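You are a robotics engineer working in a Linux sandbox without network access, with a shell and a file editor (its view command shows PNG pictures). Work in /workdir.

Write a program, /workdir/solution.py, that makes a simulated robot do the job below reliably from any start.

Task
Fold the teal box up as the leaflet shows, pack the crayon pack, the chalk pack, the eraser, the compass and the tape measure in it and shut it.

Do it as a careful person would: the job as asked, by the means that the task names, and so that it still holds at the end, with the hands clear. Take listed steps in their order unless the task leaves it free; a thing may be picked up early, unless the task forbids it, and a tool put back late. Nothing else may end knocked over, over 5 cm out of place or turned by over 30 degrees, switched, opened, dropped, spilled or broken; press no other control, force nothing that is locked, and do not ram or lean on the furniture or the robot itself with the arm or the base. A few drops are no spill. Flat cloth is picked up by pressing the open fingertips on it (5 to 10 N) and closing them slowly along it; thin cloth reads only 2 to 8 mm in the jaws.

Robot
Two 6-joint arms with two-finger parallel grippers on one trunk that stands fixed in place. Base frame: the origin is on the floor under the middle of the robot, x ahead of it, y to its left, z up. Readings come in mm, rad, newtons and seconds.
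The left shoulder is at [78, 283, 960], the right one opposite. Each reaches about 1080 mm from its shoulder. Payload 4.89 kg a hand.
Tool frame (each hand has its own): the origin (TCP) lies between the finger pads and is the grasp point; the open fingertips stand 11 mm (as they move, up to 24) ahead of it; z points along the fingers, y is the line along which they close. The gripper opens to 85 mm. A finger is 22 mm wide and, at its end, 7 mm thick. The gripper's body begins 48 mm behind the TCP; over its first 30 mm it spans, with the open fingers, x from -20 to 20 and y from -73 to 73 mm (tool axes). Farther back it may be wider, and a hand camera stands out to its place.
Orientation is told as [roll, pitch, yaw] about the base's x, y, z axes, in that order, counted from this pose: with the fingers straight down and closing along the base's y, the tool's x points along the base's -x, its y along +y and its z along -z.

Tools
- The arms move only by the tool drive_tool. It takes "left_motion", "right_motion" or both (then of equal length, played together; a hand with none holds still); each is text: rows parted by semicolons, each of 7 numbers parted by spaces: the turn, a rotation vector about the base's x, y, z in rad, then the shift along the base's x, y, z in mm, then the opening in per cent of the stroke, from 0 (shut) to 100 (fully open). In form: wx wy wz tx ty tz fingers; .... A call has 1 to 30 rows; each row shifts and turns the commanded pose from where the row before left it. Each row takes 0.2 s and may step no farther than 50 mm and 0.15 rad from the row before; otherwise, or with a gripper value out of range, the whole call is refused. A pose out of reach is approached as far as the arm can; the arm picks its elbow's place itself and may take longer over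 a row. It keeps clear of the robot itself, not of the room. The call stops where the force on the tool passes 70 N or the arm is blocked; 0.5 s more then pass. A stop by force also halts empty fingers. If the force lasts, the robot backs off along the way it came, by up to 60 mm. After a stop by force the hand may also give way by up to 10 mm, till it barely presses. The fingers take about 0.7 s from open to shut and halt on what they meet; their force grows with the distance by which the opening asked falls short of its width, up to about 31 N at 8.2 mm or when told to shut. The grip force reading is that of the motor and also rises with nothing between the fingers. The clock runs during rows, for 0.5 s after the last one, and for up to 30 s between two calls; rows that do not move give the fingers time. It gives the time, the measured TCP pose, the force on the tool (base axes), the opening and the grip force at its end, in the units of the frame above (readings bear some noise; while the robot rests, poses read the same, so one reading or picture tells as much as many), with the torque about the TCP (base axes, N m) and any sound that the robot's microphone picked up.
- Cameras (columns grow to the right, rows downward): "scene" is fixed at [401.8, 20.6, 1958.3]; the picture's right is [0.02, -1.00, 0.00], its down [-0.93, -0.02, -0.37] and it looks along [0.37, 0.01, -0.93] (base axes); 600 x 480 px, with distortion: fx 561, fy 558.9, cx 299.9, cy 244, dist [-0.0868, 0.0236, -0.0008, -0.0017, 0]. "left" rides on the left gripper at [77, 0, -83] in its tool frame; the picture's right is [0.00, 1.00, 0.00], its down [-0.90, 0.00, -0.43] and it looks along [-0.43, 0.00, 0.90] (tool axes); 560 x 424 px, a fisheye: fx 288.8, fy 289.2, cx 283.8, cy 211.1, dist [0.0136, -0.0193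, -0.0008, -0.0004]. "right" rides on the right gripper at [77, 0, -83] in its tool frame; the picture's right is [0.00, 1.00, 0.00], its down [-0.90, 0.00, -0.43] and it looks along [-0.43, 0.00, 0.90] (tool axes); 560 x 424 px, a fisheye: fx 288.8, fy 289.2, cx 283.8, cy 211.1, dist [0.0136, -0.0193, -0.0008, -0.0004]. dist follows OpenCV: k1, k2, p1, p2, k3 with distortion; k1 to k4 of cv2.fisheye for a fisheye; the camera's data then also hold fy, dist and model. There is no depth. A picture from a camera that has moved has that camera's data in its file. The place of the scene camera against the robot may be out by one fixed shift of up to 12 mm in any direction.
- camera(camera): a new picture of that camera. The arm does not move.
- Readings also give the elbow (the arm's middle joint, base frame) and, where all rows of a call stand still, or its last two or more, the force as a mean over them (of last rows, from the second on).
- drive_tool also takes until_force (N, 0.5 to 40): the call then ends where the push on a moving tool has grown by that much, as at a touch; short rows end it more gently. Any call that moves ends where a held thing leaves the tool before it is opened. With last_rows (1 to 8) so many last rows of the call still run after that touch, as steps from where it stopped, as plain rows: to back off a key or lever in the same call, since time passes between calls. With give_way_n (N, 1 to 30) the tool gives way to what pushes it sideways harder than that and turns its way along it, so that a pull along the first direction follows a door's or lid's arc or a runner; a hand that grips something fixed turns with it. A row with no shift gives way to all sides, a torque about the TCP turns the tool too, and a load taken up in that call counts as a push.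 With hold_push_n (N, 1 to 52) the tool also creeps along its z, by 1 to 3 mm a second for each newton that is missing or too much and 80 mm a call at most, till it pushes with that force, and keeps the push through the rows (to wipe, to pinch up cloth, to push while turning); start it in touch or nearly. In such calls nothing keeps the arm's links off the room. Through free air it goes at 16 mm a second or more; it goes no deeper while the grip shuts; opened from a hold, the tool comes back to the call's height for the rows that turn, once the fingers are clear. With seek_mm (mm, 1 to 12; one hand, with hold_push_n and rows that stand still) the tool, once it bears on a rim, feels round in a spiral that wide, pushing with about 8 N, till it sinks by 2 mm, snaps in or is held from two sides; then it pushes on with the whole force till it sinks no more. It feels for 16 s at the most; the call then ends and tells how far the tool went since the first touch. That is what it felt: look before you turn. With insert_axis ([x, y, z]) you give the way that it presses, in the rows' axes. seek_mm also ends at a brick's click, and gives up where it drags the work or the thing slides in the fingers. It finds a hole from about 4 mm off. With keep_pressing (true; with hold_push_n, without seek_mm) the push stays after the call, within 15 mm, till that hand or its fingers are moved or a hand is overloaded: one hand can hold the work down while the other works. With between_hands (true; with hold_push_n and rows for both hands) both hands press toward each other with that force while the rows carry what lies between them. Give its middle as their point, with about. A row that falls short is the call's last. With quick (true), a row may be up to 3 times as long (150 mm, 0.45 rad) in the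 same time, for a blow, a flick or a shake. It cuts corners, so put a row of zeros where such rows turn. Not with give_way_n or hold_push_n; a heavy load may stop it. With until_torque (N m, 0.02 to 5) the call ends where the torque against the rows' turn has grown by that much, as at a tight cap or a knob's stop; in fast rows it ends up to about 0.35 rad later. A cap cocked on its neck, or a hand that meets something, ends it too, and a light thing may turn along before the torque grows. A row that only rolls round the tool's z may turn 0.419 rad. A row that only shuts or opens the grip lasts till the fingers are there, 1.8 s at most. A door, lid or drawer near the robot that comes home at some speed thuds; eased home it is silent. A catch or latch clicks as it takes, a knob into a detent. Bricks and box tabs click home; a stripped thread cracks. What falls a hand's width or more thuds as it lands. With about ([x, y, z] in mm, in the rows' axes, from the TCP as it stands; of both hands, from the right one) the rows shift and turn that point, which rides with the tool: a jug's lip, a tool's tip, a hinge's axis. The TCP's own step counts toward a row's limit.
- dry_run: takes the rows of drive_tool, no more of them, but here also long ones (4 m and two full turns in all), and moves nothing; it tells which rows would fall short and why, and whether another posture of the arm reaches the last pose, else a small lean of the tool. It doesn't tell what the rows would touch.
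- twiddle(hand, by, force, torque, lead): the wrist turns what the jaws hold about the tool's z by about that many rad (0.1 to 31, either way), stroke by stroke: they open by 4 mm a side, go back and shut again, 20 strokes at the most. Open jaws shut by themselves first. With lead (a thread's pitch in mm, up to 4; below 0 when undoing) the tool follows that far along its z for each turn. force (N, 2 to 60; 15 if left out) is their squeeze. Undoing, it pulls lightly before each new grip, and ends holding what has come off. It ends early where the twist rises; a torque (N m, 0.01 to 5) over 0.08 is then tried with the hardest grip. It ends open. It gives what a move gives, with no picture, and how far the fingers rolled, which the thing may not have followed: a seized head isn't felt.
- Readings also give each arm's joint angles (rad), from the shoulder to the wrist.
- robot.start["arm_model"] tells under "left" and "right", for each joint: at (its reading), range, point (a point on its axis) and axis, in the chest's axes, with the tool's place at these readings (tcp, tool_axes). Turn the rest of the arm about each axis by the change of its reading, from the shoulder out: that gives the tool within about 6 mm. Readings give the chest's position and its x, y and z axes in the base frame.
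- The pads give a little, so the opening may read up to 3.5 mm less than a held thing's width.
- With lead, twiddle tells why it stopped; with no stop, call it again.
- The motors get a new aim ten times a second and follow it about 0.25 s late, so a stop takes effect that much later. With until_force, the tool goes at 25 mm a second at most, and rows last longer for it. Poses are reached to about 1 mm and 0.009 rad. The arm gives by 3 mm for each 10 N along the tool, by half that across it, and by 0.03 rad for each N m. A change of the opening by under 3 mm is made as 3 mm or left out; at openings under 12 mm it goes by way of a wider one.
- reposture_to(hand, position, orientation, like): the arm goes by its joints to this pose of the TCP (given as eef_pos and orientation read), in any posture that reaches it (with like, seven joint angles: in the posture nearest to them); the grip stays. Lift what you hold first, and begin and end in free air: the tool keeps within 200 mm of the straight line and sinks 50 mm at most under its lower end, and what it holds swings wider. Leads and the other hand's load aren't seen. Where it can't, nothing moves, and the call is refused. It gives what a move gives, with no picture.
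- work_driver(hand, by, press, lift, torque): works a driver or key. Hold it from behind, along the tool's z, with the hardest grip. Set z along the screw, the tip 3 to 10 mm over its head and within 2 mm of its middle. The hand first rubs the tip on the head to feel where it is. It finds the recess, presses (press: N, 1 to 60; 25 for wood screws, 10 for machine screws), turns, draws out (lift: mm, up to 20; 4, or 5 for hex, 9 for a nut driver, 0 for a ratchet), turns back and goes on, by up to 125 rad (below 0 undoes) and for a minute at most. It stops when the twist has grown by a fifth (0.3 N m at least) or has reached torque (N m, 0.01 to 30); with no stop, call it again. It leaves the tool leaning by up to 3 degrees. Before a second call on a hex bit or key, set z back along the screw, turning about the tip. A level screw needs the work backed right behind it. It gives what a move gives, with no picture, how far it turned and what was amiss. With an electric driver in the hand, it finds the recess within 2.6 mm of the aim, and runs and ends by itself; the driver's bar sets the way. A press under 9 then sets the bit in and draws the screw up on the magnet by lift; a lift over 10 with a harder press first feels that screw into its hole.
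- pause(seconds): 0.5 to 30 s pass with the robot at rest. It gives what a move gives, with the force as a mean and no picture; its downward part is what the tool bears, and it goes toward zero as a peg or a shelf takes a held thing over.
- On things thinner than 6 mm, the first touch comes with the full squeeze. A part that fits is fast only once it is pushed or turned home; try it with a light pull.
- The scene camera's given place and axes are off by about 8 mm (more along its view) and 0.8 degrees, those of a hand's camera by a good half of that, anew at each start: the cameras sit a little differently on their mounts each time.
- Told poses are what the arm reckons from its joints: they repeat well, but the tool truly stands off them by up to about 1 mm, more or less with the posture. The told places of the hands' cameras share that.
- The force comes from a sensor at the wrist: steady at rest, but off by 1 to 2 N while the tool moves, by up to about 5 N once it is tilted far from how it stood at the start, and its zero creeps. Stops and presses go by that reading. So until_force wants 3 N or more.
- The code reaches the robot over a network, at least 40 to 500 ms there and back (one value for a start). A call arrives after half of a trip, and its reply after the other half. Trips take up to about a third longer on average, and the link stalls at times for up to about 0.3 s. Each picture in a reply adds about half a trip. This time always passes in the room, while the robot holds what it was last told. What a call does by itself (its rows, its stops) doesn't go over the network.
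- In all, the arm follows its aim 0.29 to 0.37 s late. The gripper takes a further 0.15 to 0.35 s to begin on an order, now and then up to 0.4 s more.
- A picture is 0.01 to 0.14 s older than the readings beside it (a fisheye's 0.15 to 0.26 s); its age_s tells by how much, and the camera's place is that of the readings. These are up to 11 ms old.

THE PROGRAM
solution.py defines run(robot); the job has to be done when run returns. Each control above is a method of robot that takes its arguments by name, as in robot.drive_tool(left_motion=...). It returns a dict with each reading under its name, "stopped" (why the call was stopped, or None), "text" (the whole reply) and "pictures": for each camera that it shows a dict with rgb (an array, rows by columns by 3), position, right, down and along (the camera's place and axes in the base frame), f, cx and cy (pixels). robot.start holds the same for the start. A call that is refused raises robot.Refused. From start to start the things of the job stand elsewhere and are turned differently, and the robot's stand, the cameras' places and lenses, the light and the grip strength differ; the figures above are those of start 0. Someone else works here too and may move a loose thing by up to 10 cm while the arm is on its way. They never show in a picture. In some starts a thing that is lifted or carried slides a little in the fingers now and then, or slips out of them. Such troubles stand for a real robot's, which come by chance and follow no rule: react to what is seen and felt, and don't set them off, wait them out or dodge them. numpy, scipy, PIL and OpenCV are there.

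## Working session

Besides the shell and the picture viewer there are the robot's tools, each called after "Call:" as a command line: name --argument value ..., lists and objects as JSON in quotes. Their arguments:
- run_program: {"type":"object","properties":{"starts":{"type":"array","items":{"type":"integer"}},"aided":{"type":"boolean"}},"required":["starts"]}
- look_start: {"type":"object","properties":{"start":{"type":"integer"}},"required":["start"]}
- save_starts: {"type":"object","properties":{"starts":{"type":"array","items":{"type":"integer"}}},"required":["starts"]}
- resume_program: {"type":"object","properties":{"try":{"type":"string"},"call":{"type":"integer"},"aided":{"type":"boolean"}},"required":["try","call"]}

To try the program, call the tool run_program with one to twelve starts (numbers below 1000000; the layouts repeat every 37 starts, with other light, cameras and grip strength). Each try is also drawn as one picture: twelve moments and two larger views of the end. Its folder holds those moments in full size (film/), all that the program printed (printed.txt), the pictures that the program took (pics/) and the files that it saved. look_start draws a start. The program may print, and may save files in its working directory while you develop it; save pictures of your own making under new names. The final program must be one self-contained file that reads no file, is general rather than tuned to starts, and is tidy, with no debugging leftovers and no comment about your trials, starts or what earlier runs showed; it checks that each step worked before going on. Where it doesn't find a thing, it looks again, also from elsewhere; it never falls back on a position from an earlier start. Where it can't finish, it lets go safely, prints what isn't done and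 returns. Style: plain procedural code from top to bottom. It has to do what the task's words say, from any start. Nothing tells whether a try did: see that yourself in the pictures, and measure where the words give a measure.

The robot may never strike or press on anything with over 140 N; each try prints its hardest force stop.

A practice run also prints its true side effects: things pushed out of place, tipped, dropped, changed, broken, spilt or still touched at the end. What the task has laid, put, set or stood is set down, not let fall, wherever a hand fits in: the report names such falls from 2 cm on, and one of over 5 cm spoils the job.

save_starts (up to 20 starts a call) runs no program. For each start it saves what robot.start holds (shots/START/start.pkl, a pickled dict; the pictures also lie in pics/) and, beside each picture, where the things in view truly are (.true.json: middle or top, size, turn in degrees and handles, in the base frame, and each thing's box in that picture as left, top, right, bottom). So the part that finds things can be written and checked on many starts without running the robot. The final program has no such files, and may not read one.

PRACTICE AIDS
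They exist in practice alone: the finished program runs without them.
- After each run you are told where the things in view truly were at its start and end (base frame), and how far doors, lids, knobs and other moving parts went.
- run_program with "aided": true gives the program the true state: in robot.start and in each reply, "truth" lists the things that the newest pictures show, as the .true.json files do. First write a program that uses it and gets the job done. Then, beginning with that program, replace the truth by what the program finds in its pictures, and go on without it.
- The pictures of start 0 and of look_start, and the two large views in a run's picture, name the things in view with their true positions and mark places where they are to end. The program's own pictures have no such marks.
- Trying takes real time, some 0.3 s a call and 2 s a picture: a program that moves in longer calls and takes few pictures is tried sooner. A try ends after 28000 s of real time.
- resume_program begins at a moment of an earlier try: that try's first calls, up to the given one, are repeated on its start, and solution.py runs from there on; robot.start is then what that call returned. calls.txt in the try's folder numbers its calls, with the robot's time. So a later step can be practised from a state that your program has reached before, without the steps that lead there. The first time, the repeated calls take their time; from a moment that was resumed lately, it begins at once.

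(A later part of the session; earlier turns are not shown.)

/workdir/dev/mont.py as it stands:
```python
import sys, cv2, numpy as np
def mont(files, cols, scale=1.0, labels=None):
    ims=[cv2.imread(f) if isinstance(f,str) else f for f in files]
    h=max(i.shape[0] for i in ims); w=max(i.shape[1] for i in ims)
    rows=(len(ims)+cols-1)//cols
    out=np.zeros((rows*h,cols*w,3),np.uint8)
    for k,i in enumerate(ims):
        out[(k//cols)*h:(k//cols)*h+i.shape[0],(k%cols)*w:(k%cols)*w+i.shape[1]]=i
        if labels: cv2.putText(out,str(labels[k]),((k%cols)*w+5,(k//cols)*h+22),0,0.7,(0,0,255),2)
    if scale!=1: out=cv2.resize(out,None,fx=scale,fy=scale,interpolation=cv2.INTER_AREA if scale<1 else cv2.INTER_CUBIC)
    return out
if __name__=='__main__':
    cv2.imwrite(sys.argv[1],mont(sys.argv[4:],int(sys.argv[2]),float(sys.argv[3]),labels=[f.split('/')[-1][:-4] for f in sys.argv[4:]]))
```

```bash
cd /workdir; cat src/f_fold.py
```

```text
# ---------------------------------------------------------------- folding

# The far half of the flat box's outline, and of the room that the fingers need round it.
BLANK = [(96, -181), (103, -134), (150, -134), (150, 127), (138, 250), (97, 266), (81, 306)]
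ELBOW_ROOM = [(16, -210), (16, -181), *BLANK[:3], (180, -45), (180, 45), (150, 127), (170, 190), (170, 235),
              *BLANK[4:], (16, 306), (16, 338)]


def clearance(q, half, points):
    """How far the points keep from an outline round the box, given by its far half."""
    rot, origin = frame(q)
    ring = (np.vstack([half, np.array(half[::-1]) * (-1, 1)]) @ rot[:2, :2].T + origin[:2]).astype(np.float32)
    return min((-cv2.pointPolygonTest(ring, (float(x), float(y)), True) for x, y, _ in points), default=99)


def between(a, b, t):
    return {**a, **{key: a[key] + (b[key] - a[key]) * t for key in ("x", "y", "yaw")}}


def choose_place():
    """Where to fold: square to the robot, in reach of both arms, with room for the fingers all round."""
    points = bodies()

    def worth(q):
        way = min(clearance(between(S.box, q, t), BLANK, points) for t in (0.3, 0.6))
        return min(clearance(q, ELBOW_ROOM, points), way + 8, 22) - abs(q["y"] * q["mirror"] + 30) / 25 + q["x"] / 8

    return max((dict(S.box, x=min(S.box["x"], 770 - 0.3 * max(0, y - 50)) - back, y=y * S.box["mirror"], yaw=0.0)
                for y in range(-130, 121, 5) for back in (0, 10, 20)), key=worth)


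def drag(goal):
    """Take the flat box by its two ends, between a fingertip of each hand, and slide it to the goal."""
    count = 3 + int(np.hypot(goal["x"] - S.box["x"], goal["y"] - S.box["y"]) / 12 + abs(goal["yaw"] - S.box["yaw"]) / 3)
    way = [between(S.box, goal, t) for t in np.linspace(0, 1, count)]
    ends = {S.front: [(-25, -178), (0, -178), (25, -178), (56, -181), (86, -178), (122, -133.7)],
            S.back: [(-25, 306.5), (0, 306.5), (25, 306.5), (50, 306.5), (70, 306.5), (117, 256)]}

    def worth(hand, u, v):
        spots = [(frame(q)[0] @ (u, v + 9 * np.sign(v), 0) + frame(q)[1])[:2] for q in way]
        free = np.linalg.norm(bodies()[:, None, :2] - spots, axis=2).min(initial=30)
        return free - max(0, 20 - spare(hand, np.append(spots[0], TABLE + 22), DOWN)) - abs(u) / 20

    def stop(hand, q, gap, z):
        u, v = chosen[hand]
        return touch(np.array([u, v + gap * np.sign(v), z]), lean(hand, 0, -12), -V * np.sign(v), -Z, q=q)

    chosen = {hand: max(ends[hand], key=lambda end: worth(hand, *end)) for hand in HANDS}
    move({hand: [raised(S.aim[hand]), stop(hand, S.box, 5, 90)] for hand in HANDS})
    feel_down({hand: stop(hand, S.box, 5, 6) for hand in HANDS})
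    move({hand: [*[stop(hand, S.box, 5, -2)] * 3, stop(hand, S.box, 0, -2),
                 *[stop(hand, q, -3.5, -2) for q in (way[0], *way, goal, goal)]] for hand in HANDS})
    S.box = between(S.box, goal, 1)
    move({hand: [stop(hand, S.box, 3, z) for z in (-1, 1, 15, 105)] for hand in HANDS})


def square_up():
    """Bring the box to its working place."""
    for _ in range(5):
        off = np.hypot(S.box["x"] - S.work["x"], S.box["y"] - S.work["y"])
        if off < 6 and abs(S.box["yaw"]) < 2:
            return
        drag(S.work)
        look(S.front, -60)
    if off > 20 or abs(S.box["yaw"]) > 8:
        raise Trouble("the box could not be slid into reach")


def pin(hand, u, v, push, own, seen_from):
    """Hold the box down with one hand, and look with the other where that has left it."""
    for _ in range(3):
        before = S.box
        hold(hand, np.array([u, v, 3]), push, own)
        look(other(hand), seen_from)
        if apart(S.box, before) < 15:
            return
        let_go(hand)
        look(other(hand), seen_from)
        if S.box["inner wall"] < 5:
            square_up()
    raise Trouble("the box does not stay in place")


def pin_floor(hand):
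    """Have this hand hold the box's floor down, unless it does so already."""
    if S.holder == other(hand):
        let_go(other(hand))
        aside(other(hand))
    if S.holder is None and hand == S.front:
        pin(hand, 0, -15, 25, 30, 120)
    elif S.holder is None:
        pin(hand, 0, 45, 30, 35, -60)


def pry(hand, crease, out, length, axes, deepest, push=23):
    """Start the crease of a flat panel: press on its edge and take the edge up by friction."""
    def at(r, z):
        return touch(crease + out * r + Z * z, axes, -out, -Z)

    enter(hand, at(length + 6, 5))
    zero = force(hand)
    go(hand, *[at(length + 6, -2)] * 3)
    low = max(deepest, min(0, -2 - (4 - (force(hand) - zero)[2]) / 3))
    go(hand, *[at(length + 6, low)] * 2, at(length, low), at(length - 4, low), at(length - 8, low))
    for _ in range(4):
        missing = push - (force(hand) - zero) @ out
        if missing < 3:
            break
        go(hand, shifted(S.aim[hand], -out * min(5, missing / 2)))
    r, start = length - push / 2.9, S.aim[hand]
    go(hand, *[shifted(start, r * (Z * sin(a) - out * (1 - cos(a)))) for a in np.linspace(6, 54, 9)])
    go(hand, shifted(S.aim[hand], (out * cos(54) + Z * sin(54)) * 16), at(length + 8, 30))


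def bend(hand, crease, out, length, axes, start, over, dwell):
    """Get under a panel that stands at the start angle, and bend it well over so that it keeps its fold."""
    def at(a, ahead=0):
        r = length if a <= 60 else length - 8
        reach = r * cos(a) + 1.5 * sin(a) + (-ahead if a <= 60 else 8 * max(0, cos(a)))
        z = max(0.3, 1.5 + r * sin(a) - 1.5 * cos(a) - (9 if a <= 60 else 0))
        return touch(crease + out * reach + Z * z, axes, -out, -Z)

    first = min(60, max(8, start - 15))
    enter(hand, at(first, -8), *[at(a, 3) for a in (*np.arange(first, 60, 6), *np.linspace(60, over, 9))])
    wait(dwell)
    go(hand, *[at(a) for a in np.linspace(over, 45, 6)], at(45, -8), raised(at(45, -8)))


def fold(hand, name, along, length, axes, wanted, over, dwell, seen_from):
    """Fold a flat panel up till it rests at the wanted angle or more."""
    _, _, crease, out = PANELS[name]
    crease, ears = crease * (1, 1, 0) + along, [n for n in PANELS if PANELS[n][1] == name and "ear" in n.split()]
    # Beyond the table's edge a fingertip finds no support, so later tries keep it from going deep.
    for deepest in (-5, -0.5, 0.3, -1.2, -5):
        if S.box[name] >= wanted:
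            return
        if S.box[name] < 12:
            pry(hand, crease, out, length, axes, deepest)
            S.box[name] = 22.0
            look(hand, seen_from)
            S.box[name] = 22.0
        elif S.box[name] > wanted - 20:
            over, dwell = min(over + 4, 170), dwell * 1.5
        bend(hand, crease, out, length, axes, S.box[name], over, dwell)
        S.box[name] = wanted + 4.0
        look(hand, seen_from, {name: range(0, 112, 4), **{n: range(-36, 1, 4) for n in ears}})
    if S.box[name] < wanted:
        raise Trouble(f"the {name} does not keep its fold")


def fold_sides():
    worker = S.front if S.box["y"] * S.box["mirror"] < 10 else S.back
    v, seen_from = (-15, -60) if worker == S.front else (15, 120)
    pin(other(worker), -10, -v, 45, 30, seen_from)
    for end, su in SIDES:
        fold(worker, end + " side", V * v, 48.5, lean(worker, 25), 83, 158 + 2 * su, 10, seen_from)


def bend_ear(hand, su, sv, over, dwell):
    """Swing an ear in with the very fingertip, low down and rising, so that its side stays upright."""
    crease = np.array([su * 101.3, -75 if sv < 0 else 71.5, 0])

    def at(a):
        ear, inward = sv * V * cos(a) - su * U * sin(a), -sv * V * sin(a) - su * U * cos(a)
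        axes = lean(hand, 8 + 7 * max(0, sin(a)), 5 * su * cos(a))
        return touch(crease + ear * 42 - inward * 1.5 + Z * np.interp(a, [-20, 70], [20, 27]), axes, inward)

    first = S.box[("far" if su > 0 else "near") + (" front ear" if sv < 0 else " back ear")]
    enter(hand, at(first - 24), *[at(a) for a in np.linspace(first - 10, over, 17)])
    wait(dwell)
    go(hand, *[at(a) for a in np.linspace(over, 60, 5)], raised(at(60)))


def fold_ears(hand):
    """Turn in the two ears on this hand's end of the box."""
    which, sv, over, seen_from = (" front ear", -1, 157, -60) if hand == S.front else (" back ear", 1, 153, 120)
    for attempt in range(4):
        todo = [(end + which, su) for end, su in SIDES if S.box[end + which] < 76]
        if not todo:
            return
        for name, su in todo:
            bend_ear(hand, su, sv, over + 2 * attempt, 3 + 2 * attempt)
            S.box[name] = 86.0
        look(hand, seen_from, {name: range(-32, 115, 4) for name, _ in todo})
    raise Trouble(f"the{which}s do not keep their fold")


def fold_all_ears():
    first = S.holder or S.front
    for holder in (first, other(first)):
        pin_floor(holder)
        fold_ears(other(holder))


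def true_sides():
    """Nudge the sides upright, so that the inner wall fits between them."""
    axes = lean(S.front, 25)
    for _ in range(3):
        todo = [(end, su) for end, su in SIDES if abs(S.box[end + " side"] - 89.5) > 2.5]
        if not todo:
            return
        for end, su in todo:
            way = U * su * (-1 if S.box[end + " side"] < 89.5 else 1)
            wall = np.array([su * 101.8, -5, 36]) - way * 1.2
            stops = [touch(wall - way * gap, axes, way, -Z) for gap in (16, 7, 0, 0, 0, 12)]
            enter(S.front, *stops, raised(stops[-1]))
            S.box[end + " side"] = 89.5
        look(S.front, -60)


def crease_front():
    """Fold the inner wall over while the front wall lies flat, so that its crease is the softer one. Lift by it."""
    def grip(a, width):
        way = S.box["inner wall"] + 0.6 * a
        point = np.array([0, -78.2 - 54.8 * cos(a) - 24 * cos(way), 1.5 + 54.8 * sin(a) + 24 * sin(way)])
        return tip(point, lean(S.front, 90 - way), width)

    fold(S.front, "inner wall", 0, 45, lean(S.front, yaw=90), 64, 150, 2, -90)
    for _ in range(3):
        enter(S.front, shifted(grip(0, 40), Z * 35), grip(0, 40), *[grip(0, 0)] * 3)
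        go(S.front, *[grip(a, 0) for a in (10, 20, 30, 40, 50, 58, 58, 58, 45, 32)])
        go(S.front, grip(32, 40))
        go(S.front, shifted(S.aim[S.front], Z * 50))
        S.box["front wall"] = 25.0
        look(S.front, -90, {"front wall": range(0, 50, 4)})
        if S.box["front wall"] > 8:
            return
    raise Trouble("the front wall could not be lifted")


def jaws(v, z, width, own):
    """The front hand's waypoint near the front wall's far end, with the tip of its outer pad at v and z."""
    return tip((75, v, z), lean(S.front, own), width, -1)


def roll_over():
    """Raise the front wall with the outer finger; curl the inner wall over the ears and down with the other."""
    rise = [jaws(-78.2 - 43 * cos(a) - 1.5 * sin(a), 1.5 + 43 * sin(a), 70, 38 + a / 10)
            for a in (17, 30, 45, 60, 75, 94, 94)]
    enter(S.front, jaws(-142, 14, 70, 40), *rise, height=130)
    for width, own, z in ((62, 47, 44), (54, 47, 44), (47, 47, 44), (41, 44, 39), (37, 38, 35), (33, 30, 31),
                          (28, 22, 29), (23, 14, 28), (18, 7, 22), (14, 0, 14)):
        go(S.front, (*S.aim[S.front][:2], width))
        go(S.front, jaws(-80 + own / 15, z, width, own))


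def bear_down(hand, push):
    """Lower a hand that rests on something, step by step, till it presses with that force."""
    for _ in range(7):
        missing = push - force(hand)[2]
        if missing > 2:
            go(hand, shifted(S.aim[hand], -Z * min(9, missing / 1.6)))


def press_home():
    """Press on the rolled wall's top with one hand, and pinch it square with the other till the tabs click."""
    def pinch(width, rows=3):
        go(S.front, *[(*jaws(-79.7, 14, 9, 0)[:2], width)] * rows)

    pinch(0)
    let_go(S.back, 110)
    over = touch((-50, -69.5, 56), lean(S.back, 19, -14), -Z, V)
    go(S.back, shifted(over, Z * 30), over)
    S.clicks = 0
    for push in (26, 34, 20, 40):
        bear_down(S.back, push)
        for width in (13, 0, 13, 0, 13):
            if not S.clicks:
                pinch(width)
        if S.clicks:
            break
        go(S.back, over)
        pinch(0, 8)
    pinch(60)
    bear_down(S.back, 45)
    let_go(S.back)
    go(S.front, raised(S.aim[S.front], 130))
    aside(S.back)


def fold_front():
    fast = {"front wall": 89.5, "wall top": 92.0, "inner wall": 87.5, "far front ear": 89.5, "near front ear": 89.5}
    sprung = {"front wall": 52.0, "wall top": 38.0, "inner wall": 83.0}
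    pin_floor(S.back)
    true_sides()
    if S.box["front wall"] <= 8:
        crease_front()
    for _ in range(3):
        roll_over()
        press_home()
        S.box.update(fast if S.clicks else sprung)
        pic = look(S.front, -60)
        if merit(pic, {**S.box, **fast}) > merit(pic, {**S.box, **sprung}):
            S.box.update(fast)
            return
        S.box.update(sprung)
        pin_floor(S.back)
        true_sides()
    raise Trouble("the tabs are not in their slots")


def fold_wings_and_flap():
    pin(S.front, 0, 160, 40, 35, 270)
    for end, su in SIDES:
        fold(S.back, end + " wing", V * 212, 40.5, lean(S.back, 25), 92.5, 166.5 + 1.5 * su, 8, 270)
    fold(S.back, "flap", 0, 40.5, lean(S.back, yaw=-90), 33, 90, 0, 270)
    let_go(S.front)
```

```bash
cd /workdir; cat src/g_pack.py src/h_shut.py src/i_run.py
```

```text
# ---------------------------------------------------------------- packing

# Where in the box each thing goes, lengthwise along u.
BERTHS = {"tape measure": (43, -29), "compass": (44, 34), "crayon pack": (-39, 43), "chalk pack": (-37, -12),
          "eraser": (-30, -47)}


def berth(q, du=0, dv=0, turned=0):
    rot, origin = frame(S.box)
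    u, v = BERTHS[q["name"]]
    x, y, _ = origin + rot @ (u * S.flip + du, v + dv, 0)
    return place(q["name"], x, y, S.box["yaw"] + turned, 3.0, q["lie"])


def slack(q):
    """How far a thing keeps inside the space that the lid, its wings and its flap will leave."""
    rot, origin = frame(S.box)
    u, v, z = ((body(q) - origin) @ rot).T
    return np.min([90 - abs(u), v + 63, 71 - v, 50 - z])


def inside(q):
    return q is not None and slack(q) > -2


def gap(q, points):
    """How far a thing that lies level keeps from the points."""
    rot, origin = frame(q)
    x, y, _ = abs((points - origin) @ rot).T
    length, width, _ = size(q)
    return (np.hypot(x, y) - length / 2 if is_round(q) else np.maximum(x - length / 2, y - width / 2)).min(initial=99)


def obstacles(but=None):
    points = np.vstack([rim_points(S.box), bodies(but)])
    return points[points[:, 2] > TABLE + 5]


def room(stop, points):
    """How far the gripper, with its camera, keeps from the points at a waypoint."""
    x, y, z = ((points - stop[0]) @ stop[1]).T
    up = 22 - z
    half = np.interp(up, [32, 38, 95, 105], [11, 20, 20, 45])
    wide = stop[2] / 2 + np.interp(up, [0, 25, 38, 45, 72], [7, 11, 21, 28, 42])
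    return np.max([abs(y) - wide, -x - half, x - half - 65 * (up > 85), -up], axis=0).min()


def skyline(a, b, but=None):
    """The height of the tallest obstacle near the way between two places."""
    points = obstacles(but)
    near = np.linalg.norm(points[:, None, :2] - np.linspace(a[:2], b[:2], 15), axis=2).min(1) < 90
    return points[near, 2].max(initial=TABLE + 20) - TABLE


def alike(q):
    """The poses in which a thing lies just as it does in this one."""
    turns = [Rotation.from_matrix(frame(q)[0] @ turn(Z * a)) for a in range(0, 360, 15 if is_round(q) else 180)]
    return [{**q, **dict(zip(("yaw", "pitch", "roll"), r.as_euler("ZYX", degrees=True)))} for r in turns]


def readings(q):
    """A block that leans far over can be taken as lying flat or as standing on its side."""
    if is_round(q) or abs(q["roll"]) < 25:
        return [q]
    rot, origin = frame(q)
    over = dict(q, lie=1 - q["lie"], roll=q["roll"] - 90 * np.sign(q["roll"]))
    x, y, z = origin + (rot[:, 2] * size(q)[2] - frame(over)[0][:, 2] * size(over)[2]) / 2
    return sorted([q, dict(over, x=x, y=y, z=z - TABLE)], key=lambda reading: reading["lie"])


def too_tall(q):
    return size(q)[2] > 40


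def grips(q):
    """The ways to grip a thing: turned on it, off its middle, leaning, and how far above its underside."""
    length = size(q)[0]
    ways = [(0, 0)]
    if not is_round(q):
        ways += [(0, share * length) for share in (-0.18, -0.09, 0.09, 0.18)] + [(90, 0)] * (length < 70)
    return [(across, off, pitch, rise) for across, off in ways for pitch in range(-30, 31, 6) for rise in (2, 7, 11)]


def holding(q, grip, play=0):
    """The waypoint at which the jaws stand round a thing, with that much play."""
    across, off, pitch, rise = grip
    width, z = size(q)[0 if across else 1], max(rise, size(q)[2] - 22) + 11 * abs(sin(pitch))
    return *tip((off, 0, z), turn(Z * across) @ turn(V * pitch) @ DOWN, width, q=q)[:2], width + play


def ease(hand, q, grip, points):
    """How well a grip suits, by room, reach and the turn of the wrist. Below 0 it can't be done."""
    stop = point, axes, width = holding(q, grip, 6)
    corners = np.array([(11, width / 2 + 7, 0), (20, width / 2 + 42, -72), (102, 40, -105)]) + Z * ahead(width - 6)
    lowest = point[2] - TABLE - (corners @ abs(axes[2])).max()
    free, reach, turned = room(stop, points), spare(hand, point, axes), abs(twist(hand, stop))
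    barred = free < 0 or reach < -50 or lowest < min(3, q["z"]) + 0.5
    return 11 + min(free, 8) + min(reach - 15, 0) / 8 - turned / 90 - 20 * barred - 99 * (turned > 135)


def easiest(hand, poses, grip, points):
    return max(((ease(hand, q, grip, points), q) for q in poses), key=lambda pair: pair[0])


def choose_way(q, goal):
    """The hand, the thing's pose and the grip that suit it here and at the goal; None if there is no room."""
    points, here, there, ways = obstacles(q["name"]), alike(q), alike(goal), []
    for hand in HANDS:
        for grip in grips(q):
            start, seen = easiest(hand, here, grip, points)
            if start > 0:
                cost = abs(grip[1]) / 7 + abs(grip[2]) / 12 + grip[3] / 2 + q["y"] * (hand == "right") / 100
                ways.append((start + easiest(hand, there, grip, points)[0] - cost, (hand, seen, grip)))
    return max(ways, key=lambda way: way[0], default=(0, None))[1]


def spot_in_box(hand, q, grip):
    """The best free spot at the thing's berth, or elsewhere in the box if that is taken; None if there is none."""
    rest, points = bodies(q["name"]), obstacles(q["name"])
    steps, turns = [0, 2, 4, 7, 11], [0]
    if gap(berth(q), rest) < -8:
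        steps, turns = [0, 6, 12, 20, 30, 40, 50, 60, 72, 84], [0] if is_round(q) else [0, 90]
    steps += [-step for step in steps[1:]]
    spots = []
    for spot in (berth(q, du, dv, turned) for du in steps for dv in steps for turned in turns):
        margins = np.array([slack(spot), gap(spot, rest)])
        if margins.min() > 0:
            fits, spot = easiest(hand, alike(spot), grip, points)
            if fits > 0:
                spots.append((min(fits, 13) + np.minimum(margins, 3).sum() - apart(spot, berth(q)) / 3, spot))
    return max(spots, key=lambda spot: spot[0], default=(0, None))[1]


def spot_on_table(hand, q, grip):
    """A free spot well away from the box, within the stretch of the table on which the things lay."""
    def worth(spot):
        away = min(gap(spot, rest), clearance(S.box, ELBOW_ROOM, body(spot)), 35)
        return away - apart(spot, q) / 50 + min(spare(hand, frame(spot)[1] + Z * 25, DOWN), 0) / 4

    rest = bodies(q["name"])
    xs, ys = np.linspace(*S.stretch, 24).T
    spot = max((place(q["name"], x, y, lie=q["lie"]) for x in xs[1::4] for y in ys), key=worth)
    if too_tall(q):
        # Set down aslant, it settles on its broad face.
        spot.update(roll=40.0, z=6.0)
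    return easiest(hand, alike(spot), grip, obstacles(q["name"]))[1]


def inspect(guess):
    """Look for a thing round a place, and measure it from straight above; None if it is not there."""
    hand = HANDS[bool(guess["y"] < 0)]
    park(other(hand))
    above = np.array([guess["x"], guess["y"], TABLE + 205])
    q = find_thing(view(hand, (above, DOWN, 0), 150), guess, 140)
    if q is None:
        return None
    axes = turn(Z * (80 if hand == "left" else -80)) @ DOWN
    above = np.array([q["x"], q["y"], TABLE]) - 62 * axes[:, 0]
    above[2] += max(115, skyline(above, frame(q)[1]) + 60)
    return measure([view(hand, (above + side * axes[:, 1], axes, 0)) for side in (-25, 25)], q)


def take_stock(name=None):
    """Look over the whole table for the named thing and for all that are not in the box."""
    park()
    scene = snap("scene")
    for each, q in S.things.items():
        if each == name or not inside(q):
            S.things[each] = survey(scene, each) or q


def locate(name):
    """Find a thing where it was last seen, or else where the scene camera shows it, or else anywhere."""
    q = S.things[name] and inspect(S.things[name])
    if not q:
        take_stock(name)
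        for guess in filter(None, [S.things[name], *(place(name, 800, y) for y in range(-500, 501, 200))]):
            q = inspect(guess)
            if q:
                break
        else:
            raise Trouble(f"the {name} was not found")
    S.things[name] = q
    return q


def held(hand, q, grip):
    return abs(S.reply[hand + "_opening"] - holding(q, grip)[2]) < 5


def pick(hand, q, grip):
    """Grip a thing. Tells whether it is in the jaws."""
    park(other(hand))
    play = 6 + np.clip(2 * room(holding(q, grip, 6), obstacles(q["name"])) - 2, 0, 8)
    stop = eased(hand, holding(q, grip, play))
    travel(hand, backed(stop, 70), skyline(S.aim[hand][0], stop[0]) + 60)
    go(hand, *[backed(stop, 55)] * 3)
    if not go(hand, stop, until_force=8):
        go(hand, *[(*stop[:2], 0)] * 3)
        if held(hand, q, grip):
            return True
        go(hand, stop)
    go(hand, backed(S.aim[hand], 70))
    return False


def put(hand, q, grip, goal):
    """Carry what the hand holds to the goal and set it down. It stays in the hand if the box has no room for it."""
    point, axes, width = holding(goal, grip)
    hang = max(holding(p, grip)[0][2] - body(p)[:, 2].min() for p in (q, goal))
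    S.carrying = True
    travel(hand, (point, axes, 0), skyline(S.aim[hand][0], point, q["name"]) + hang + 20, step=30)
    if held(hand, q, grip):
        go(hand, (point - Z * 5, axes, 0), until_force=5)
    S.carrying = False
    at = pose(hand)[0]
    if not held(hand, q, grip):
        S.things[q["name"]] = place(q["name"], *at[:2])
        return False
    if at[2] > point[2] + 12 and inside(goal):
        return False
    S.things[q["name"]] = goal
    go(hand, *[(*S.aim[hand][:2], max(width, S.reply[hand + "_opening"]) + 6)] * 2)
    go(hand, backed(S.aim[hand], 60))
    return True


def check_box(hand):
    """Look into the box; the names of the things that lie in it where they were left."""
    park(other(hand))
    pic, names = look(hand, 0), []
    for name, left in S.things.items():
        q = inside(left) and find_thing(pic, left, 20)
        if q and inside(q) and apart(q, left) < 8:
            names.append(name)
            S.things[name] = left if tilt(left) else q
    return names


def pack(name):
    """Put a thing in the box. If it has been moved, slips or does not fit in, find it and take it up again."""
    for _ in range(9):
        q = locate(name)
        way = next(filter(None, (choose_way(each, berth(each)) for each in readings(q))), None)
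        if inside(q) and (way is None or (name in S.laid and not tilt(q) and apart(q, berth(q)) < 12)):
            return
        if way is None:
            raise Trouble(f"there is no room for the fingers round the {name}")
        hand, q, grip = way
        spot = None if too_tall(q) else spot_in_box(hand, q, grip)
        S.laid.discard(name)
        if not pick(hand, q, grip):
            take_stock()
        elif spot and put(hand, q, grip, spot):
            S.laid.add(name)
        elif held(hand, q, grip):
            put(hand, q, grip, spot_on_table(hand, q, grip))
        if name in check_box(hand) and name in S.laid:
            return
    raise Trouble(f"the {name} could not be put in the box")


def pack_all():
    S.flip = -1 if S.work["y"] > 0 else 1
    for _ in range(3):
        there = check_box(S.front)
        missing = [name for name in BERTHS if name not in there or name not in S.laid]
        if not missing:
            return
        for name in missing:
            pack(name)
    check_box(S.front)


def clear_away():
    """Move any thing that has come to lie too near the box back to the side."""
    for name in list(THINGS) * 2:
        q = S.things[name]
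        if q and clearance(S.box, ELBOW_ROOM, body(q)) < 2:
            q = locate(name)
            way = choose_way(q, q)
            if way and pick(*way):
                put(*way, spot_on_table(*way))
    park()


# ---------------------------------------------------------------- shutting

# The ways in which the lid can come to rest: flat, lifted, sprung back, and shut or caught on the way.
LID_RESTS = [{"back wall": wall, "lid": lid, "flap": flap} for wall, lid, flap in (
    (range(0, 10, 3), range(-6, 7, 3), range(24, 70, 5)), (range(12, 38, 3), range(-12, 13, 3), range(24, 70, 5)),
    (range(38, 62, 3), range(34, 62, 3), range(30, 76, 5)), (range(82, 94, 3), range(62, 80, 3), range(20, 96, 5)),
    (range(84, 94, 3), range(82, 100, 3), range(82, 94, 5)))]

def on_lid(wall, lid, along, off=0):
    """The point that far along the lid and off its outer face, with the back wall and lid at these angles."""
    a = wall + lid
    return np.array([0, 75 + 48 * cos(wall) + along * cos(a) + off * sin(a),
                     1.5 + 48 * sin(wall) + along * sin(a) - off * cos(a)])


def push_lid(wall, lid, along=125):
    a = wall + lid
    return touch(on_lid(wall, lid, along, 1.5), lean(S.back, 35), Z * cos(a) - V * sin(a))


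def fold_back_wall():
    """Lift the lid by its flap till the back wall's crease has taken."""
    def grip(a, width):
        own = 35 - 0.85 * a
        return tip(on_lid(a, 0, 143) + 18 * (V * sin(own) + Z * cos(own)), lean(S.back, own), width)

    for _ in range(3):
        start = grip(0, 30)
        enter(S.back, backed(start, 60), start, start, *[grip(0, 0)] * 4)
        go(S.back, *[grip(a, 0) for a in (10, 20, 35, 50, 70)])
        wait(2)
        go(S.back, *[grip(a, 0) for a in (60, 50, 42)])
        go(S.back, *[shifted(S.aim[S.back], Z * 0, width) for width in (8, 17, 25, 34, 42, 51, 51)])
        go(S.back, shifted(S.aim[S.back], Z * 60))
        look(S.back, 120, *LID_RESTS[:2], height=230)
        if S.box["back wall"] + S.box["lid"] > 15:
            return
    raise Trouble("the back wall could not be lifted")


def straddle(lid, width=85, back=0):
    """The back hand's waypoint with one finger behind the back wall and the other on the lid."""
    rear, crease = np.array([0, 77.8 + back, 38]), on_lid(88, lid, 0, 1.5)
    along = V * cos(88 + lid) + Z * sin(88 + lid)
    foot = (rear - crease) @ along
    front = crease + along * (foot + np.sqrt(foot ** 2 - np.sum((rear - crease) ** 2) + 85 ** 2))
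    own = np.degrees(np.arctan2(front[2] - rear[2], rear[1] - front[1]))
    return tip(front, lean(S.back, own), width, -1)


def tuck(radius, angle):
    """The front hand's waypoint with its fingertips that far round and from the lid's crease."""
    axes = lean(S.front, 38)
    return tip(np.array([0, 77 + radius * cos(angle), 49.5 + radius * sin(angle)]) - axes[:, 1] * 6.5, axes)


def is_shut():
    return S.box["back wall"] + S.box["lid"] > 175


def shut_lid():
    if is_shut():
        return
    park(S.back)
    hold(S.front, np.array([0, -70, 53]), 35, 42)
    if S.box["back wall"] + S.box["lid"] <= 15:
        look(S.back, 180)
        fold_back_wall()
    wall, lid = S.box["back wall"], S.box["lid"]
    under = push_lid(wall - 8, lid)
    enter(S.back, shifted(under, V * 95), under, height=230)
    go(S.back, *[push_lid(a, lid * (88 - a) / (88 - wall)) for a in np.linspace(wall, 88, 7)],
       *[push_lid(90, b, along) for b, along in ((15, 125), (30, 115), (42, 105), (50, 100))])
    go(S.back, *[straddle(48, width, 5) for width in (0, 17, 34, 51, 68, 85, 85)], straddle(52, back=1))
    S.holder = None
    go(S.front, *[shifted(S.aim[S.front], (0, -2, 25))] * 2, shifted(S.aim[S.front], (0, -70, 66)))
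    settle(S.front)
    go(S.front, tip((0, -130, 170), lean(S.front, 38)), tuck(178, 138))
    way = [(55, 172, 148), (56, 162, 153), (57, 150, 156), (58, 142, 158), (59, 135, 159), (67, 135, 167),
           (75, 135, 175), (81, 135, 175.5)]
    move({S.front: [tuck(r, a) for _, r, a in way for _ in range(3)],
          S.back: [straddle(b) for b, _, _ in way for _ in range(3)]})
    axes = lean(S.front, 30)
    go(S.front, shifted(S.aim[S.front], (0, -15, 5)), tip((0, -90, 120), lean(S.front, 38)),
       tip((0, -50, 110), axes), tip((0, -50, 85), axes))
    go(S.front, tip((0, -52, 51), axes), until_force=18)
    go(S.back, shifted(S.aim[S.back], (0, 8, 10)), shifted(S.aim[S.back], (0, 68, 90)))
    go(S.front, shifted(S.aim[S.front], Z * 12), shifted(S.aim[S.front], (0, -60, 110)))
    aside(S.back)
    look(S.front, -60, *LID_RESTS[2:])
    if not is_shut():
        raise Trouble("the lid is not shut")


# ---------------------------------------------------------------- the job

def lay_out():
    find_blank()
    S.work = choose_place()
    square_up()


def any_angle(*folds):
    return [dict.fromkeys(folds, range(-32, 116, 4))]


# Each step, the ways that the box may be folded after it has gone wrong, and the v from which to look at that.
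STEPS = [("finding the box and sliding it into reach", lay_out, [], 0),
         ("folding the sides", fold_sides, any_angle("far side", "near side"), -20),
         ("folding the ears", fold_all_ears, any_angle(*[name for name in PANELS if name.endswith(" ear")]), -20),
         ("rolling the front wall over", fold_front, any_angle("front wall", "wall top", "inner wall"), -90),
         ("folding the lid's wings and flap", fold_wings_and_flap, any_angle("far wing", "near wing", "flap"), 270),
         ("packing", pack_all, [], 0),
         ("shutting the lid", shut_lid, LID_RESTS, -60)]


def withdraw():
    """Set down what is held, let go and take the hands away; the one that holds the box down goes last."""
    S.carrying = False
    for hand in sorted(HANDS, key=lambda hand: hand == S.holder):
        try:
            settle(hand)
            point, axes, asked = S.aim[hand]
            opening = S.reply[hand + "_opening"]
            if asked == 0 and opening > 12:
                go(hand, (np.append(point[:2], TABLE + 15), axes, 0), until_force=5)
            if asked == 0 and opening > 1.5:
                go(hand, *[(*S.aim[hand][:2], min(85, opening + 12))] * 3)
            go(hand, backed(S.aim[hand], 40), step=8)
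            park(hand)
        except (Trouble, S.robot.Refused) as why:
            print(f"The {hand} hand did not come away freely: {why}.")
    S.holder = None


def regroup(step, cases, v):
    """After a step has gone wrong, see how things stand and make room for another try."""
    if step is not lay_out:
        take_stock()
        look(S.front if v < 50 else S.back, v, *cases, height=240)
        if step not in (pack_all, shut_lid):
            clear_away()


def begin(robot):
    S.robot, S.reply, S.mounts, S.clicks, S.carrying, S.holder = robot, robot.start, {}, 0, False, None
    S.box, S.things, S.laid = place("box", 0, 0), dict.fromkeys(THINGS), set()
    S.aim = {hand: (*pose(hand), 85) for hand in HANDS}


def manage(title, step, cases, v):
    """Do a step, in up to three tries. Tells whether it is done."""
    for attempt in range(3):
        try:
            if attempt:
                regroup(step, cases, v)
            step()
            return True
        except (Trouble, S.robot.Refused) as why:
            print(f"Trouble in {title}: {why}.")
            withdraw()
    return False


def run(robot):
    begin(robot)
    for number, step in enumerate(STEPS):
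        if not manage(*step):
            print("Not done:", "; ".join(title for title, *_ in STEPS[number:]))
            return
    park()
    print("The box is folded, packed and shut.")
```

```bash
cd /workdir; cat dev/debug.py; echo ------; cat dev/extra.py; echo -----; cat dev/P.py; cat dev/l; ls runs | tail -20; nproc
```

```text
# ================= practice-only logging =================
import pickle, sys, traceback, builtins, os
np.set_printoptions(precision=1, suppress=True, linewidth=220)
TN={'far side':'right side','near side':'left side','far front ear':'right front ear','near front ear':'left front ear','far back ear':'right back ear','near back ear':'left back ear','far wing':'right lid wing','near wing':'left lid wing','flap':'lid flap'}
SH={'far side':'Fs','near side':'Ns','far front ear':'Ffe','near front ear':'Nfe','far back ear':'Fbe','near back ear':'Nbe','far wing':'Fw','near wing':'Nw','flap':'flap','front wall':'fw','wall top':'top','inner wall':'in','back wall':'bw','lid':'lid'}
LEFT=False
DB=SimpleNamespace(calls=0,now={},clock=0,piccall=0)
def log(*a):
    with open('log.txt','a') as f: builtins.print(*a,file=f)
def print(*a):
    log('PRINT',*a); builtins.print(*a)
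def tname(n):
    if S.box.get('mirror',1)<0: n=n.replace('far','X').replace('near','far').replace('X','near')
    return 'teal box '+TN.get(n,n)
def tangles():
    return ' '.join(f"{s}={DB.now[tname(n)]['now']:.0f}" for n,s in SH.items() if tname(n) in DB.now and 'now' in DB.now[tname(n)] and abs(DB.now[tname(n)]['now'])>.5)
def tbox():
    b=DB.now.get('teal box inside') 
    if not b or 'floor' not in S.box: return ''
    e=(np.array(b['top'][:2])-[S.box['x'],S.box['y']])@frame(S.box)[0][:2,:2]
    return f"d({e[0]:.1f},{e[1]:.1f},{wrap(b['yaw']-S.box['yaw'],180):.1f})"+(f"t{b['tilt']}" if b.get('tilt') else '')
class Proxy:
    def __init__(s,r): s.r=r; s.start=r.start; s.Refused=r.Refused; s.upd(r.start)
    def upd(s,r):
        t=r.get('truth'); DB.clock=r.get('clock',DB.clock)
        if t: DB.now={x['name']:x for x in (t['things'] if isinstance(t,dict) else t)}
    def __getattr__(s,n):
        def call(**kw):
            r=getattr(s.r,n)(**kw); DB.calls+=1; s.upd(r)
            if n=='camera': DB.piccall=DB.calls
            if n=='drive_tool':
                t=' '.join(l for l in r['text'].split('\n') if not l.startswith(('left_','right_','chest','clock','left joints','right joints')))
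                DB.text=re.sub(r'stops so far: [^N]*N','',t).replace('the force on the tool changed by as much as was asked','UF').split('; the commanded pose')[0][:150]
                if 'reach' in t or (r['stopped'] and 'UF' not in DB.text and ('left the' not in t or LEFT)): log('  !!',caller(),DB.text)
            return r
        return call
def caller():
    fs=[f for f in traceback.extract_stack() if f.filename.endswith('solution.py') and f.name not in ('move','go','call','caller','enter','run','<module>','look','view','_w','<lambda>','raised')]
    return f'{fs[-1].name}:{fs[-1].lineno}' if fs else ''
_move=move; TRACE=(); SPLIT=True; PICS=()
def move(ways,step=45,**kw):
    n=len(next(iter(ways.values()))); traced=caller().split(':')[0] in TRACE
    if traced and n>1 and not kw and SPLIT:
        for i in range(n):
            if i and all(np.allclose(w[i][0],w[i-1][0]) and np.allclose(w[i][1],w[i-1][1]) and w[i][2]==w[i-1][2] for w in ways.values()): continue
            r=move({h:w[i:i+1] for h,w in ways.items()},step)
            if r: return r
        return
    try: return _move(ways,step,**kw)
    finally:
        rot,o=frame(S.box)
        if traced:
            for c in PICS: S.robot.camera(camera=c)
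        log(f" m{DB.calls} {DB.clock:.0f}s {caller()}",*[f"{h[0]}{(pose(h)[0]-o)@rot} F{force(h)} o{S.reply[h+'_opening']}" for h in ways],*[f"{h[0]}F{force(h)}o{S.reply[h+'_opening']}" for h in HANDS if traced and h not in ways],tangles(),tbox(),DB.text if 'reach' not in DB.text else '')
_fit_box=fit_box
def fit_box(pic,q,doubts):
    r=_fit_box(pic,q,doubts); pickle.dump((q,doubts,r,S.mounts,DB.now,(pic['position'],pic['age_s'])),open(f'fit_{DB.piccall:03d}.pkl','wb'))
    if r is None: log(f'LOOK {DB.piccall} failed')
    return r
_look=look
def look(*a,**k):
    pic=_look(*a,**k); q=S.box; pickle.dump(({k:v for k,v in vars(S).items() if k not in('robot','reply')},DB.calls),open(f'look{DB.calls}.pkl','wb'))
    log(f"LOOK {DB.piccall} {DB.clock:.0f}s {caller()} ({q['x']:.0f},{q['y']:.0f},{q['yaw']:.1f})",tbox(),*[f"{s}={q[n]:.0f}"+(f"/{DB.now[tname(n)]['now']:.0f}" if tname(n) in DB.now and abs(DB.now[tname(n)]['now']-q[n])>1.5 else '') for n,s in SH.items() if q[n]!=0])
    return pic
def restore(robot,path):
    robot=Proxy(robot); begin(robot); st,DB.calls=pickle.load(open('/workdir/runs/'+path,'rb')); vars(S).update(st); S.reply=robot.start
def state(): return {k:v for k,v in vars(S).items() if k not in('robot','reply')}
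def tthing(q):
    t=DB.now.get(q['name'])
    if not t: return ''
    R,o=frame(q); c=o+R[:,2]*size(q)[2]/2; e=np.array(t['centre'])-c
    return f"err({e[0]:.1f},{e[1]:.1f},{e[2]:.1f},{0 if is_round(q) else wrap(t['yaw']-q['yaw'],180):.0f}) T{t.get('tilt')}"
def sthing(q):
    if not q: return 'None'
    R,o=frame(S.box); u,v,z=(frame(q)[1]-o)@R
    return f"{q['name'][:6]}({u:.0f},{v:.0f},{z:.0f} y{q['yaw']:.0f} t{tilt(q):.0f} l{q['lie']})"
_withdraw=withdraw
def withdraw():
    log('WITHDRAW',[l.strip() for l in traceback.format_exc().split('\n') if 'line' in l][-4:]); snap('scene'); _withdraw()
def run(robot):
    robot=Proxy(robot); begin(robot); first=0
    if RESUME:
        st,DB.calls=pickle.load(open(RESUME,'rb')); first=int(RESUME[-5]); vars(S).update(st); S.reply=robot.start
    for i,step in enumerate(STEPS):
        if i<first or i>LAST: continue
        pickle.dump((state(),DB.calls),open(f'stage{i}.pkl','wb'))
        log(f'STAGE {i} call {DB.calls} {DB.clock:.0f}s',step[0])
        if not manage(*step): print('Not done',step[0]); return
        if i==0: log('THINGS',{n:(q and (round(q['x']),round(q['y']),round(q['score'],2))) for n,q in S.things.items()},'work',S.work['x'],S.work['y'],np.array(list(S.mounts.values())))
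    log(f'END call {DB.calls} {DB.clock:.0f}s',tangles()); park()
_find_thing=find_thing
def find_thing(pic,guess,reach):
    q=_find_thing(pic,guess,reach)
    if pic['camera']!='scene' and (reach>20 or not q): log(f"FIND {DB.piccall} {DB.clock:.0f}s {caller()} {guess['name']}",q and f"{sthing(q)} s{q['score']:.2f} {tthing(q)}")
    return q
_measure=measure
def measure(pics,guess):
    q=_measure(pics,guess)
    pickle.dump(([{k:v for k,v in p.items() if k not in('like','chroma','hidden')} for p in pics],guess,q,state(),DB.now),open(f'meas_{DB.piccall:03d}.pkl','wb'))
    log(f"MEAS {DB.piccall}",sthing(q),q and tthing(q),q and [agreement(p,q) for p in pics]); return q
_choose_way=choose_way
def choose_way(q,goal):
    w=_choose_way(q,goal); log('WAY',w and (w[0],np.array(w[2]),f"e{ease(w[0],w[1],w[2],obstacles(q['name'])):.1f} tw{twist(w[0],holding(w[1],w[2])):.0f}")); return w
_put=put
def put(hand,q,grip,goal):
    e=ease(hand,goal,grip,obstacles(q['name'])); r=_put(hand,q,grip,goal); log('PUT',sthing(goal),f'e{e:.1f}',r,'o',S.reply[hand+'_opening']); return r
_check_box=check_box
def check_box(hand):
    r=_check_box(hand); log('CHECK',*[sthing(S.things[n])+tthing(S.things[n]) for n in r]); return r
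------
def seed(): return int(abs(S.robot.start['left_eef_pos'][0]+S.robot.start['right_eef_pos'][1])*10)
DB.dropped=set(); DB.faults=set()
_put2=put
def put(hand,q,grip,goal):
    rng=np.random.default_rng(seed()+len(q['name'])*1000+ord(q['name'][1]))
    if q['name'] in DB.dropped or not inside(goal) or rng.random()<.2: return _put2(hand,q,grip,goal)
    DB.dropped.add(q['name'])
    point,axes,width=holding(goal,grip); hang=max(holding(p,grip)[0][2]-body(p)[:,2].min() for p in (q,goal))
    h=skyline(S.aim[hand][0],point,q['name'])+hang+20
    a=raised(S.aim[hand],h); b=raised((point,axes,0),h); rot,o=frame(S.box); va,vb=((a[0]-o)@rot)[1],((b[0]-o)@rot)[1]
    vd=rng.uniform(vb-10,300) if va>vb else rng.uniform(-115,vb+10)
    t=(vd-va)/(vb-va); w=Rotation.from_matrix(b[1]@a[1].T).as_rotvec()
    at=lambda t,wd:(a[0]+t*(b[0]-a[0]),turn(np.degrees(w)*t)@a[1],wd)
    lead=45/abs(vb-va)
    if rng.random()<.5: go(hand,a,at(max(0,t-lead),0),at(min(1,t+lead),width+12),step=30)
    else: go(hand,a,at(t,0),step=30); go(hand,*[at(t,width+8)]*3)
    go(hand,*[(*S.aim[hand][:2],width+12)]*2); go(hand,*[(*S.aim[hand][:2],0)]*3)
    log('DROP',q['name'],f'vd {vd:.0f} h {h:.0f}'); S.things[q['name']]=place(q['name'],*pose(hand)[0][:2]); return False
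def obstruct(name,u,v):
    old=S.things[name]; q=locate(name); R,o=frame(S.box); goal=place(name,*(o+R@(u,v,0))[:2]); way=choose_way(q,goal)
    if way and pick(*way): _put2(*way,easiest(way[0],alike(goal),way[2],obstacles(name))[1])
    park(); S.things[name]=old; log('OBSTRUCT',name,u,v)
def _wings():
    if seed()%3==0 and 'w' not in DB.faults:
        DB.faults.add('w'); obstruct(*((('chalk pack',0,332),('chalk pack',-30,330))[seed()%2] if S.box['mirror']>0 else ('compass',0,335)))
    fold_wings_and_flap()
STEPS[4]=(STEPS[4][0],_wings,*STEPS[4][2:])
def _sides():
    if seed()%3==1 and 's' not in DB.faults:
        DB.faults.add('s'); obstruct('compass',*((178,-10),(0,-208))[seed()%2])
    fold_sides()
STEPS[1]=(STEPS[1][0],_sides,*STEPS[1][2:])
_tuck=tuck
def tuck(radius,angle):
    return _tuck(radius+(45 if seed()%2 and 'l' not in DB.faults else 0),angle)
_withdraw2=withdraw
def withdraw():
    if 'shut_lid' in traceback.format_exc(): DB.faults.add('l')
    _withdraw2()
-----
import glob,pickle,json,time
exec(''.join(open(f).read() for f in sorted(glob.glob('/workdir/src/[a-y]_*.py'))))
np.set_printoptions(precision=2,suppress=True,linewidth=200)
S.mounts={}; S.things={}
def upg(q): return q and {**place("",0,0),**q}
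import sys; sys.path.insert(0,'/workdir/dev')
from mont import mont
TN={'far side':'right side','near side':'left side','far front ear':'right front ear','near front ear':'left front ear','far back ear':'right back ear','near back ear':'left back ear','far wing':'right lid wing','near wing':'left lid wing','flap':'lid flap'}
def flat(x,y,yaw): return dict({n:0. for n in PANELS},name='box',x=x,y=y,z=0.,yaw=yaw,mirror=1,pitch=0.,roll=0.,lie=0)
def draw(pic,q,k=2,reach=3):
    im=cv2.resize(np.clip(255*(pic['rgb'][...,::-1]/255.)**.7,0,255).astype(np.uint8),None,fx=k,fy=k,interpolation=cv2.INTER_CUBIC)
    for qq in (q if isinstance(q,list) else [q]):
        i,px,out=outline(pic,qq); e=edges(pic,qq,px,out,reach)
        for p,o,d in zip(px,out,e):
            c=tuple(int(round(x)) for x in (p+.5)*k-.5); cv2.circle(im,c,1 if k<2 else 2,(0,0,255) if not abs(d)<2 else (0,255,255) if abs(d)>.7 else (0,255,0),-1)
    return im
def load(f):
    p=json.load(open(f[:-4]+'.json')); p['rgb']=cv2.imread(f)[...,::-1].copy(); return prepare(p,f[:-4].split('_')[-1])

def case(run,n):
    """picture, prior, doubts, result and truth of a logged fit"""
    d='/workdir/runs/'+run.strip('/')
    q,doubts,r,mounts,now,*pos=pickle.load(open(f'{d}/fit_{n:03d}.pkl','rb')); S.mounts=mounts
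    pics=[f for f in sorted(glob.glob(d+'/pics/*t.json')) if not f.split('/')[-1].startswith('000')]
    if pos: f=[f for f in pics if json.load(open(f))['position']==list(pos[0][0]) and json.load(open(f))['age_s']==pos[0][1]][0]
    else: f=pics[8+sorted(glob.glob(d+'/fit_*.pkl')).index(f'{d}/fit_{n:03d}.pkl')]
    return load(f[:-5]+'.png'),upg(q),doubts,upg(r),now
def true_q(q,now):
    q=dict(q)
    for n in PANELS:
        m=n.replace('far','X').replace('near','far').replace('X','near') if q['mirror']<0 else n
        t=now.get('teal box '+TN.get(m,m))
        if t and 'now' in t: q[n]=t['now']
    return q

def dcase(run,n):
    d=sorted(glob.glob('/workdir/runs/'+run))[-1]
    box,name,things,mounts,now,pos=pickle.load(open(f'{d}/fit_{n:03d}d.pkl','rb')); S.mounts=mounts; S.box=upg(box); S.things={k:upg(v) for k,v in things.items()}
    f=[f for f in sorted(glob.glob(d+'/pics/*t.json'))[::-1] if (lambda j:j['position']==list(pos[0]) and j['age_s']==pos[1])(json.load(open(f)))][0]
    return load(f[:-5]+'.png'),name,now
def drops():
    import re
    for f in sorted(glob.glob('/workdir/runs/061*/log.txt')):
        for l in open(f):
            m=re.match(r'DROP (.*) \[(\d+), (\d+), (\d+)\]',l)
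            if m: yield f.split('/')[-2],m[1],[int(x) for x in m.groups()[1:]]
def bright(pic): return np.clip(255*(pic['rgb'][...,::-1]/255.)**.75,0,255).astype(np.uint8)
#!/bin/bash
# l RUN START [from-pattern] [width] : log without noise
f=/workdir/runs/$1_start$2/log.txt
sed -n "/${3:-STAGE}/,\$p" $f | uniq | sed -e 's/  */ /g; s/\[ /[/g; s/ \]/]/g; s/ o0.0//g; s/\([0-9]\)\.[0-9]\([] ]\)/\1\2/g; s/\([0-9]\)\.\([] ]\)/\1\2/g; s/-0\([] ]\)/0\1/g' | cut -c1-${4:-170}
061_start7
061_start8
062_start1
062_start11
062_start13
062_start14
062_start15
062_start6
063_start16
063_start18
063_start19
063_start21
063_start22
063_start23
063_start24
063_start25
063_start26
063_start27
063_start28
063_start29
2
```

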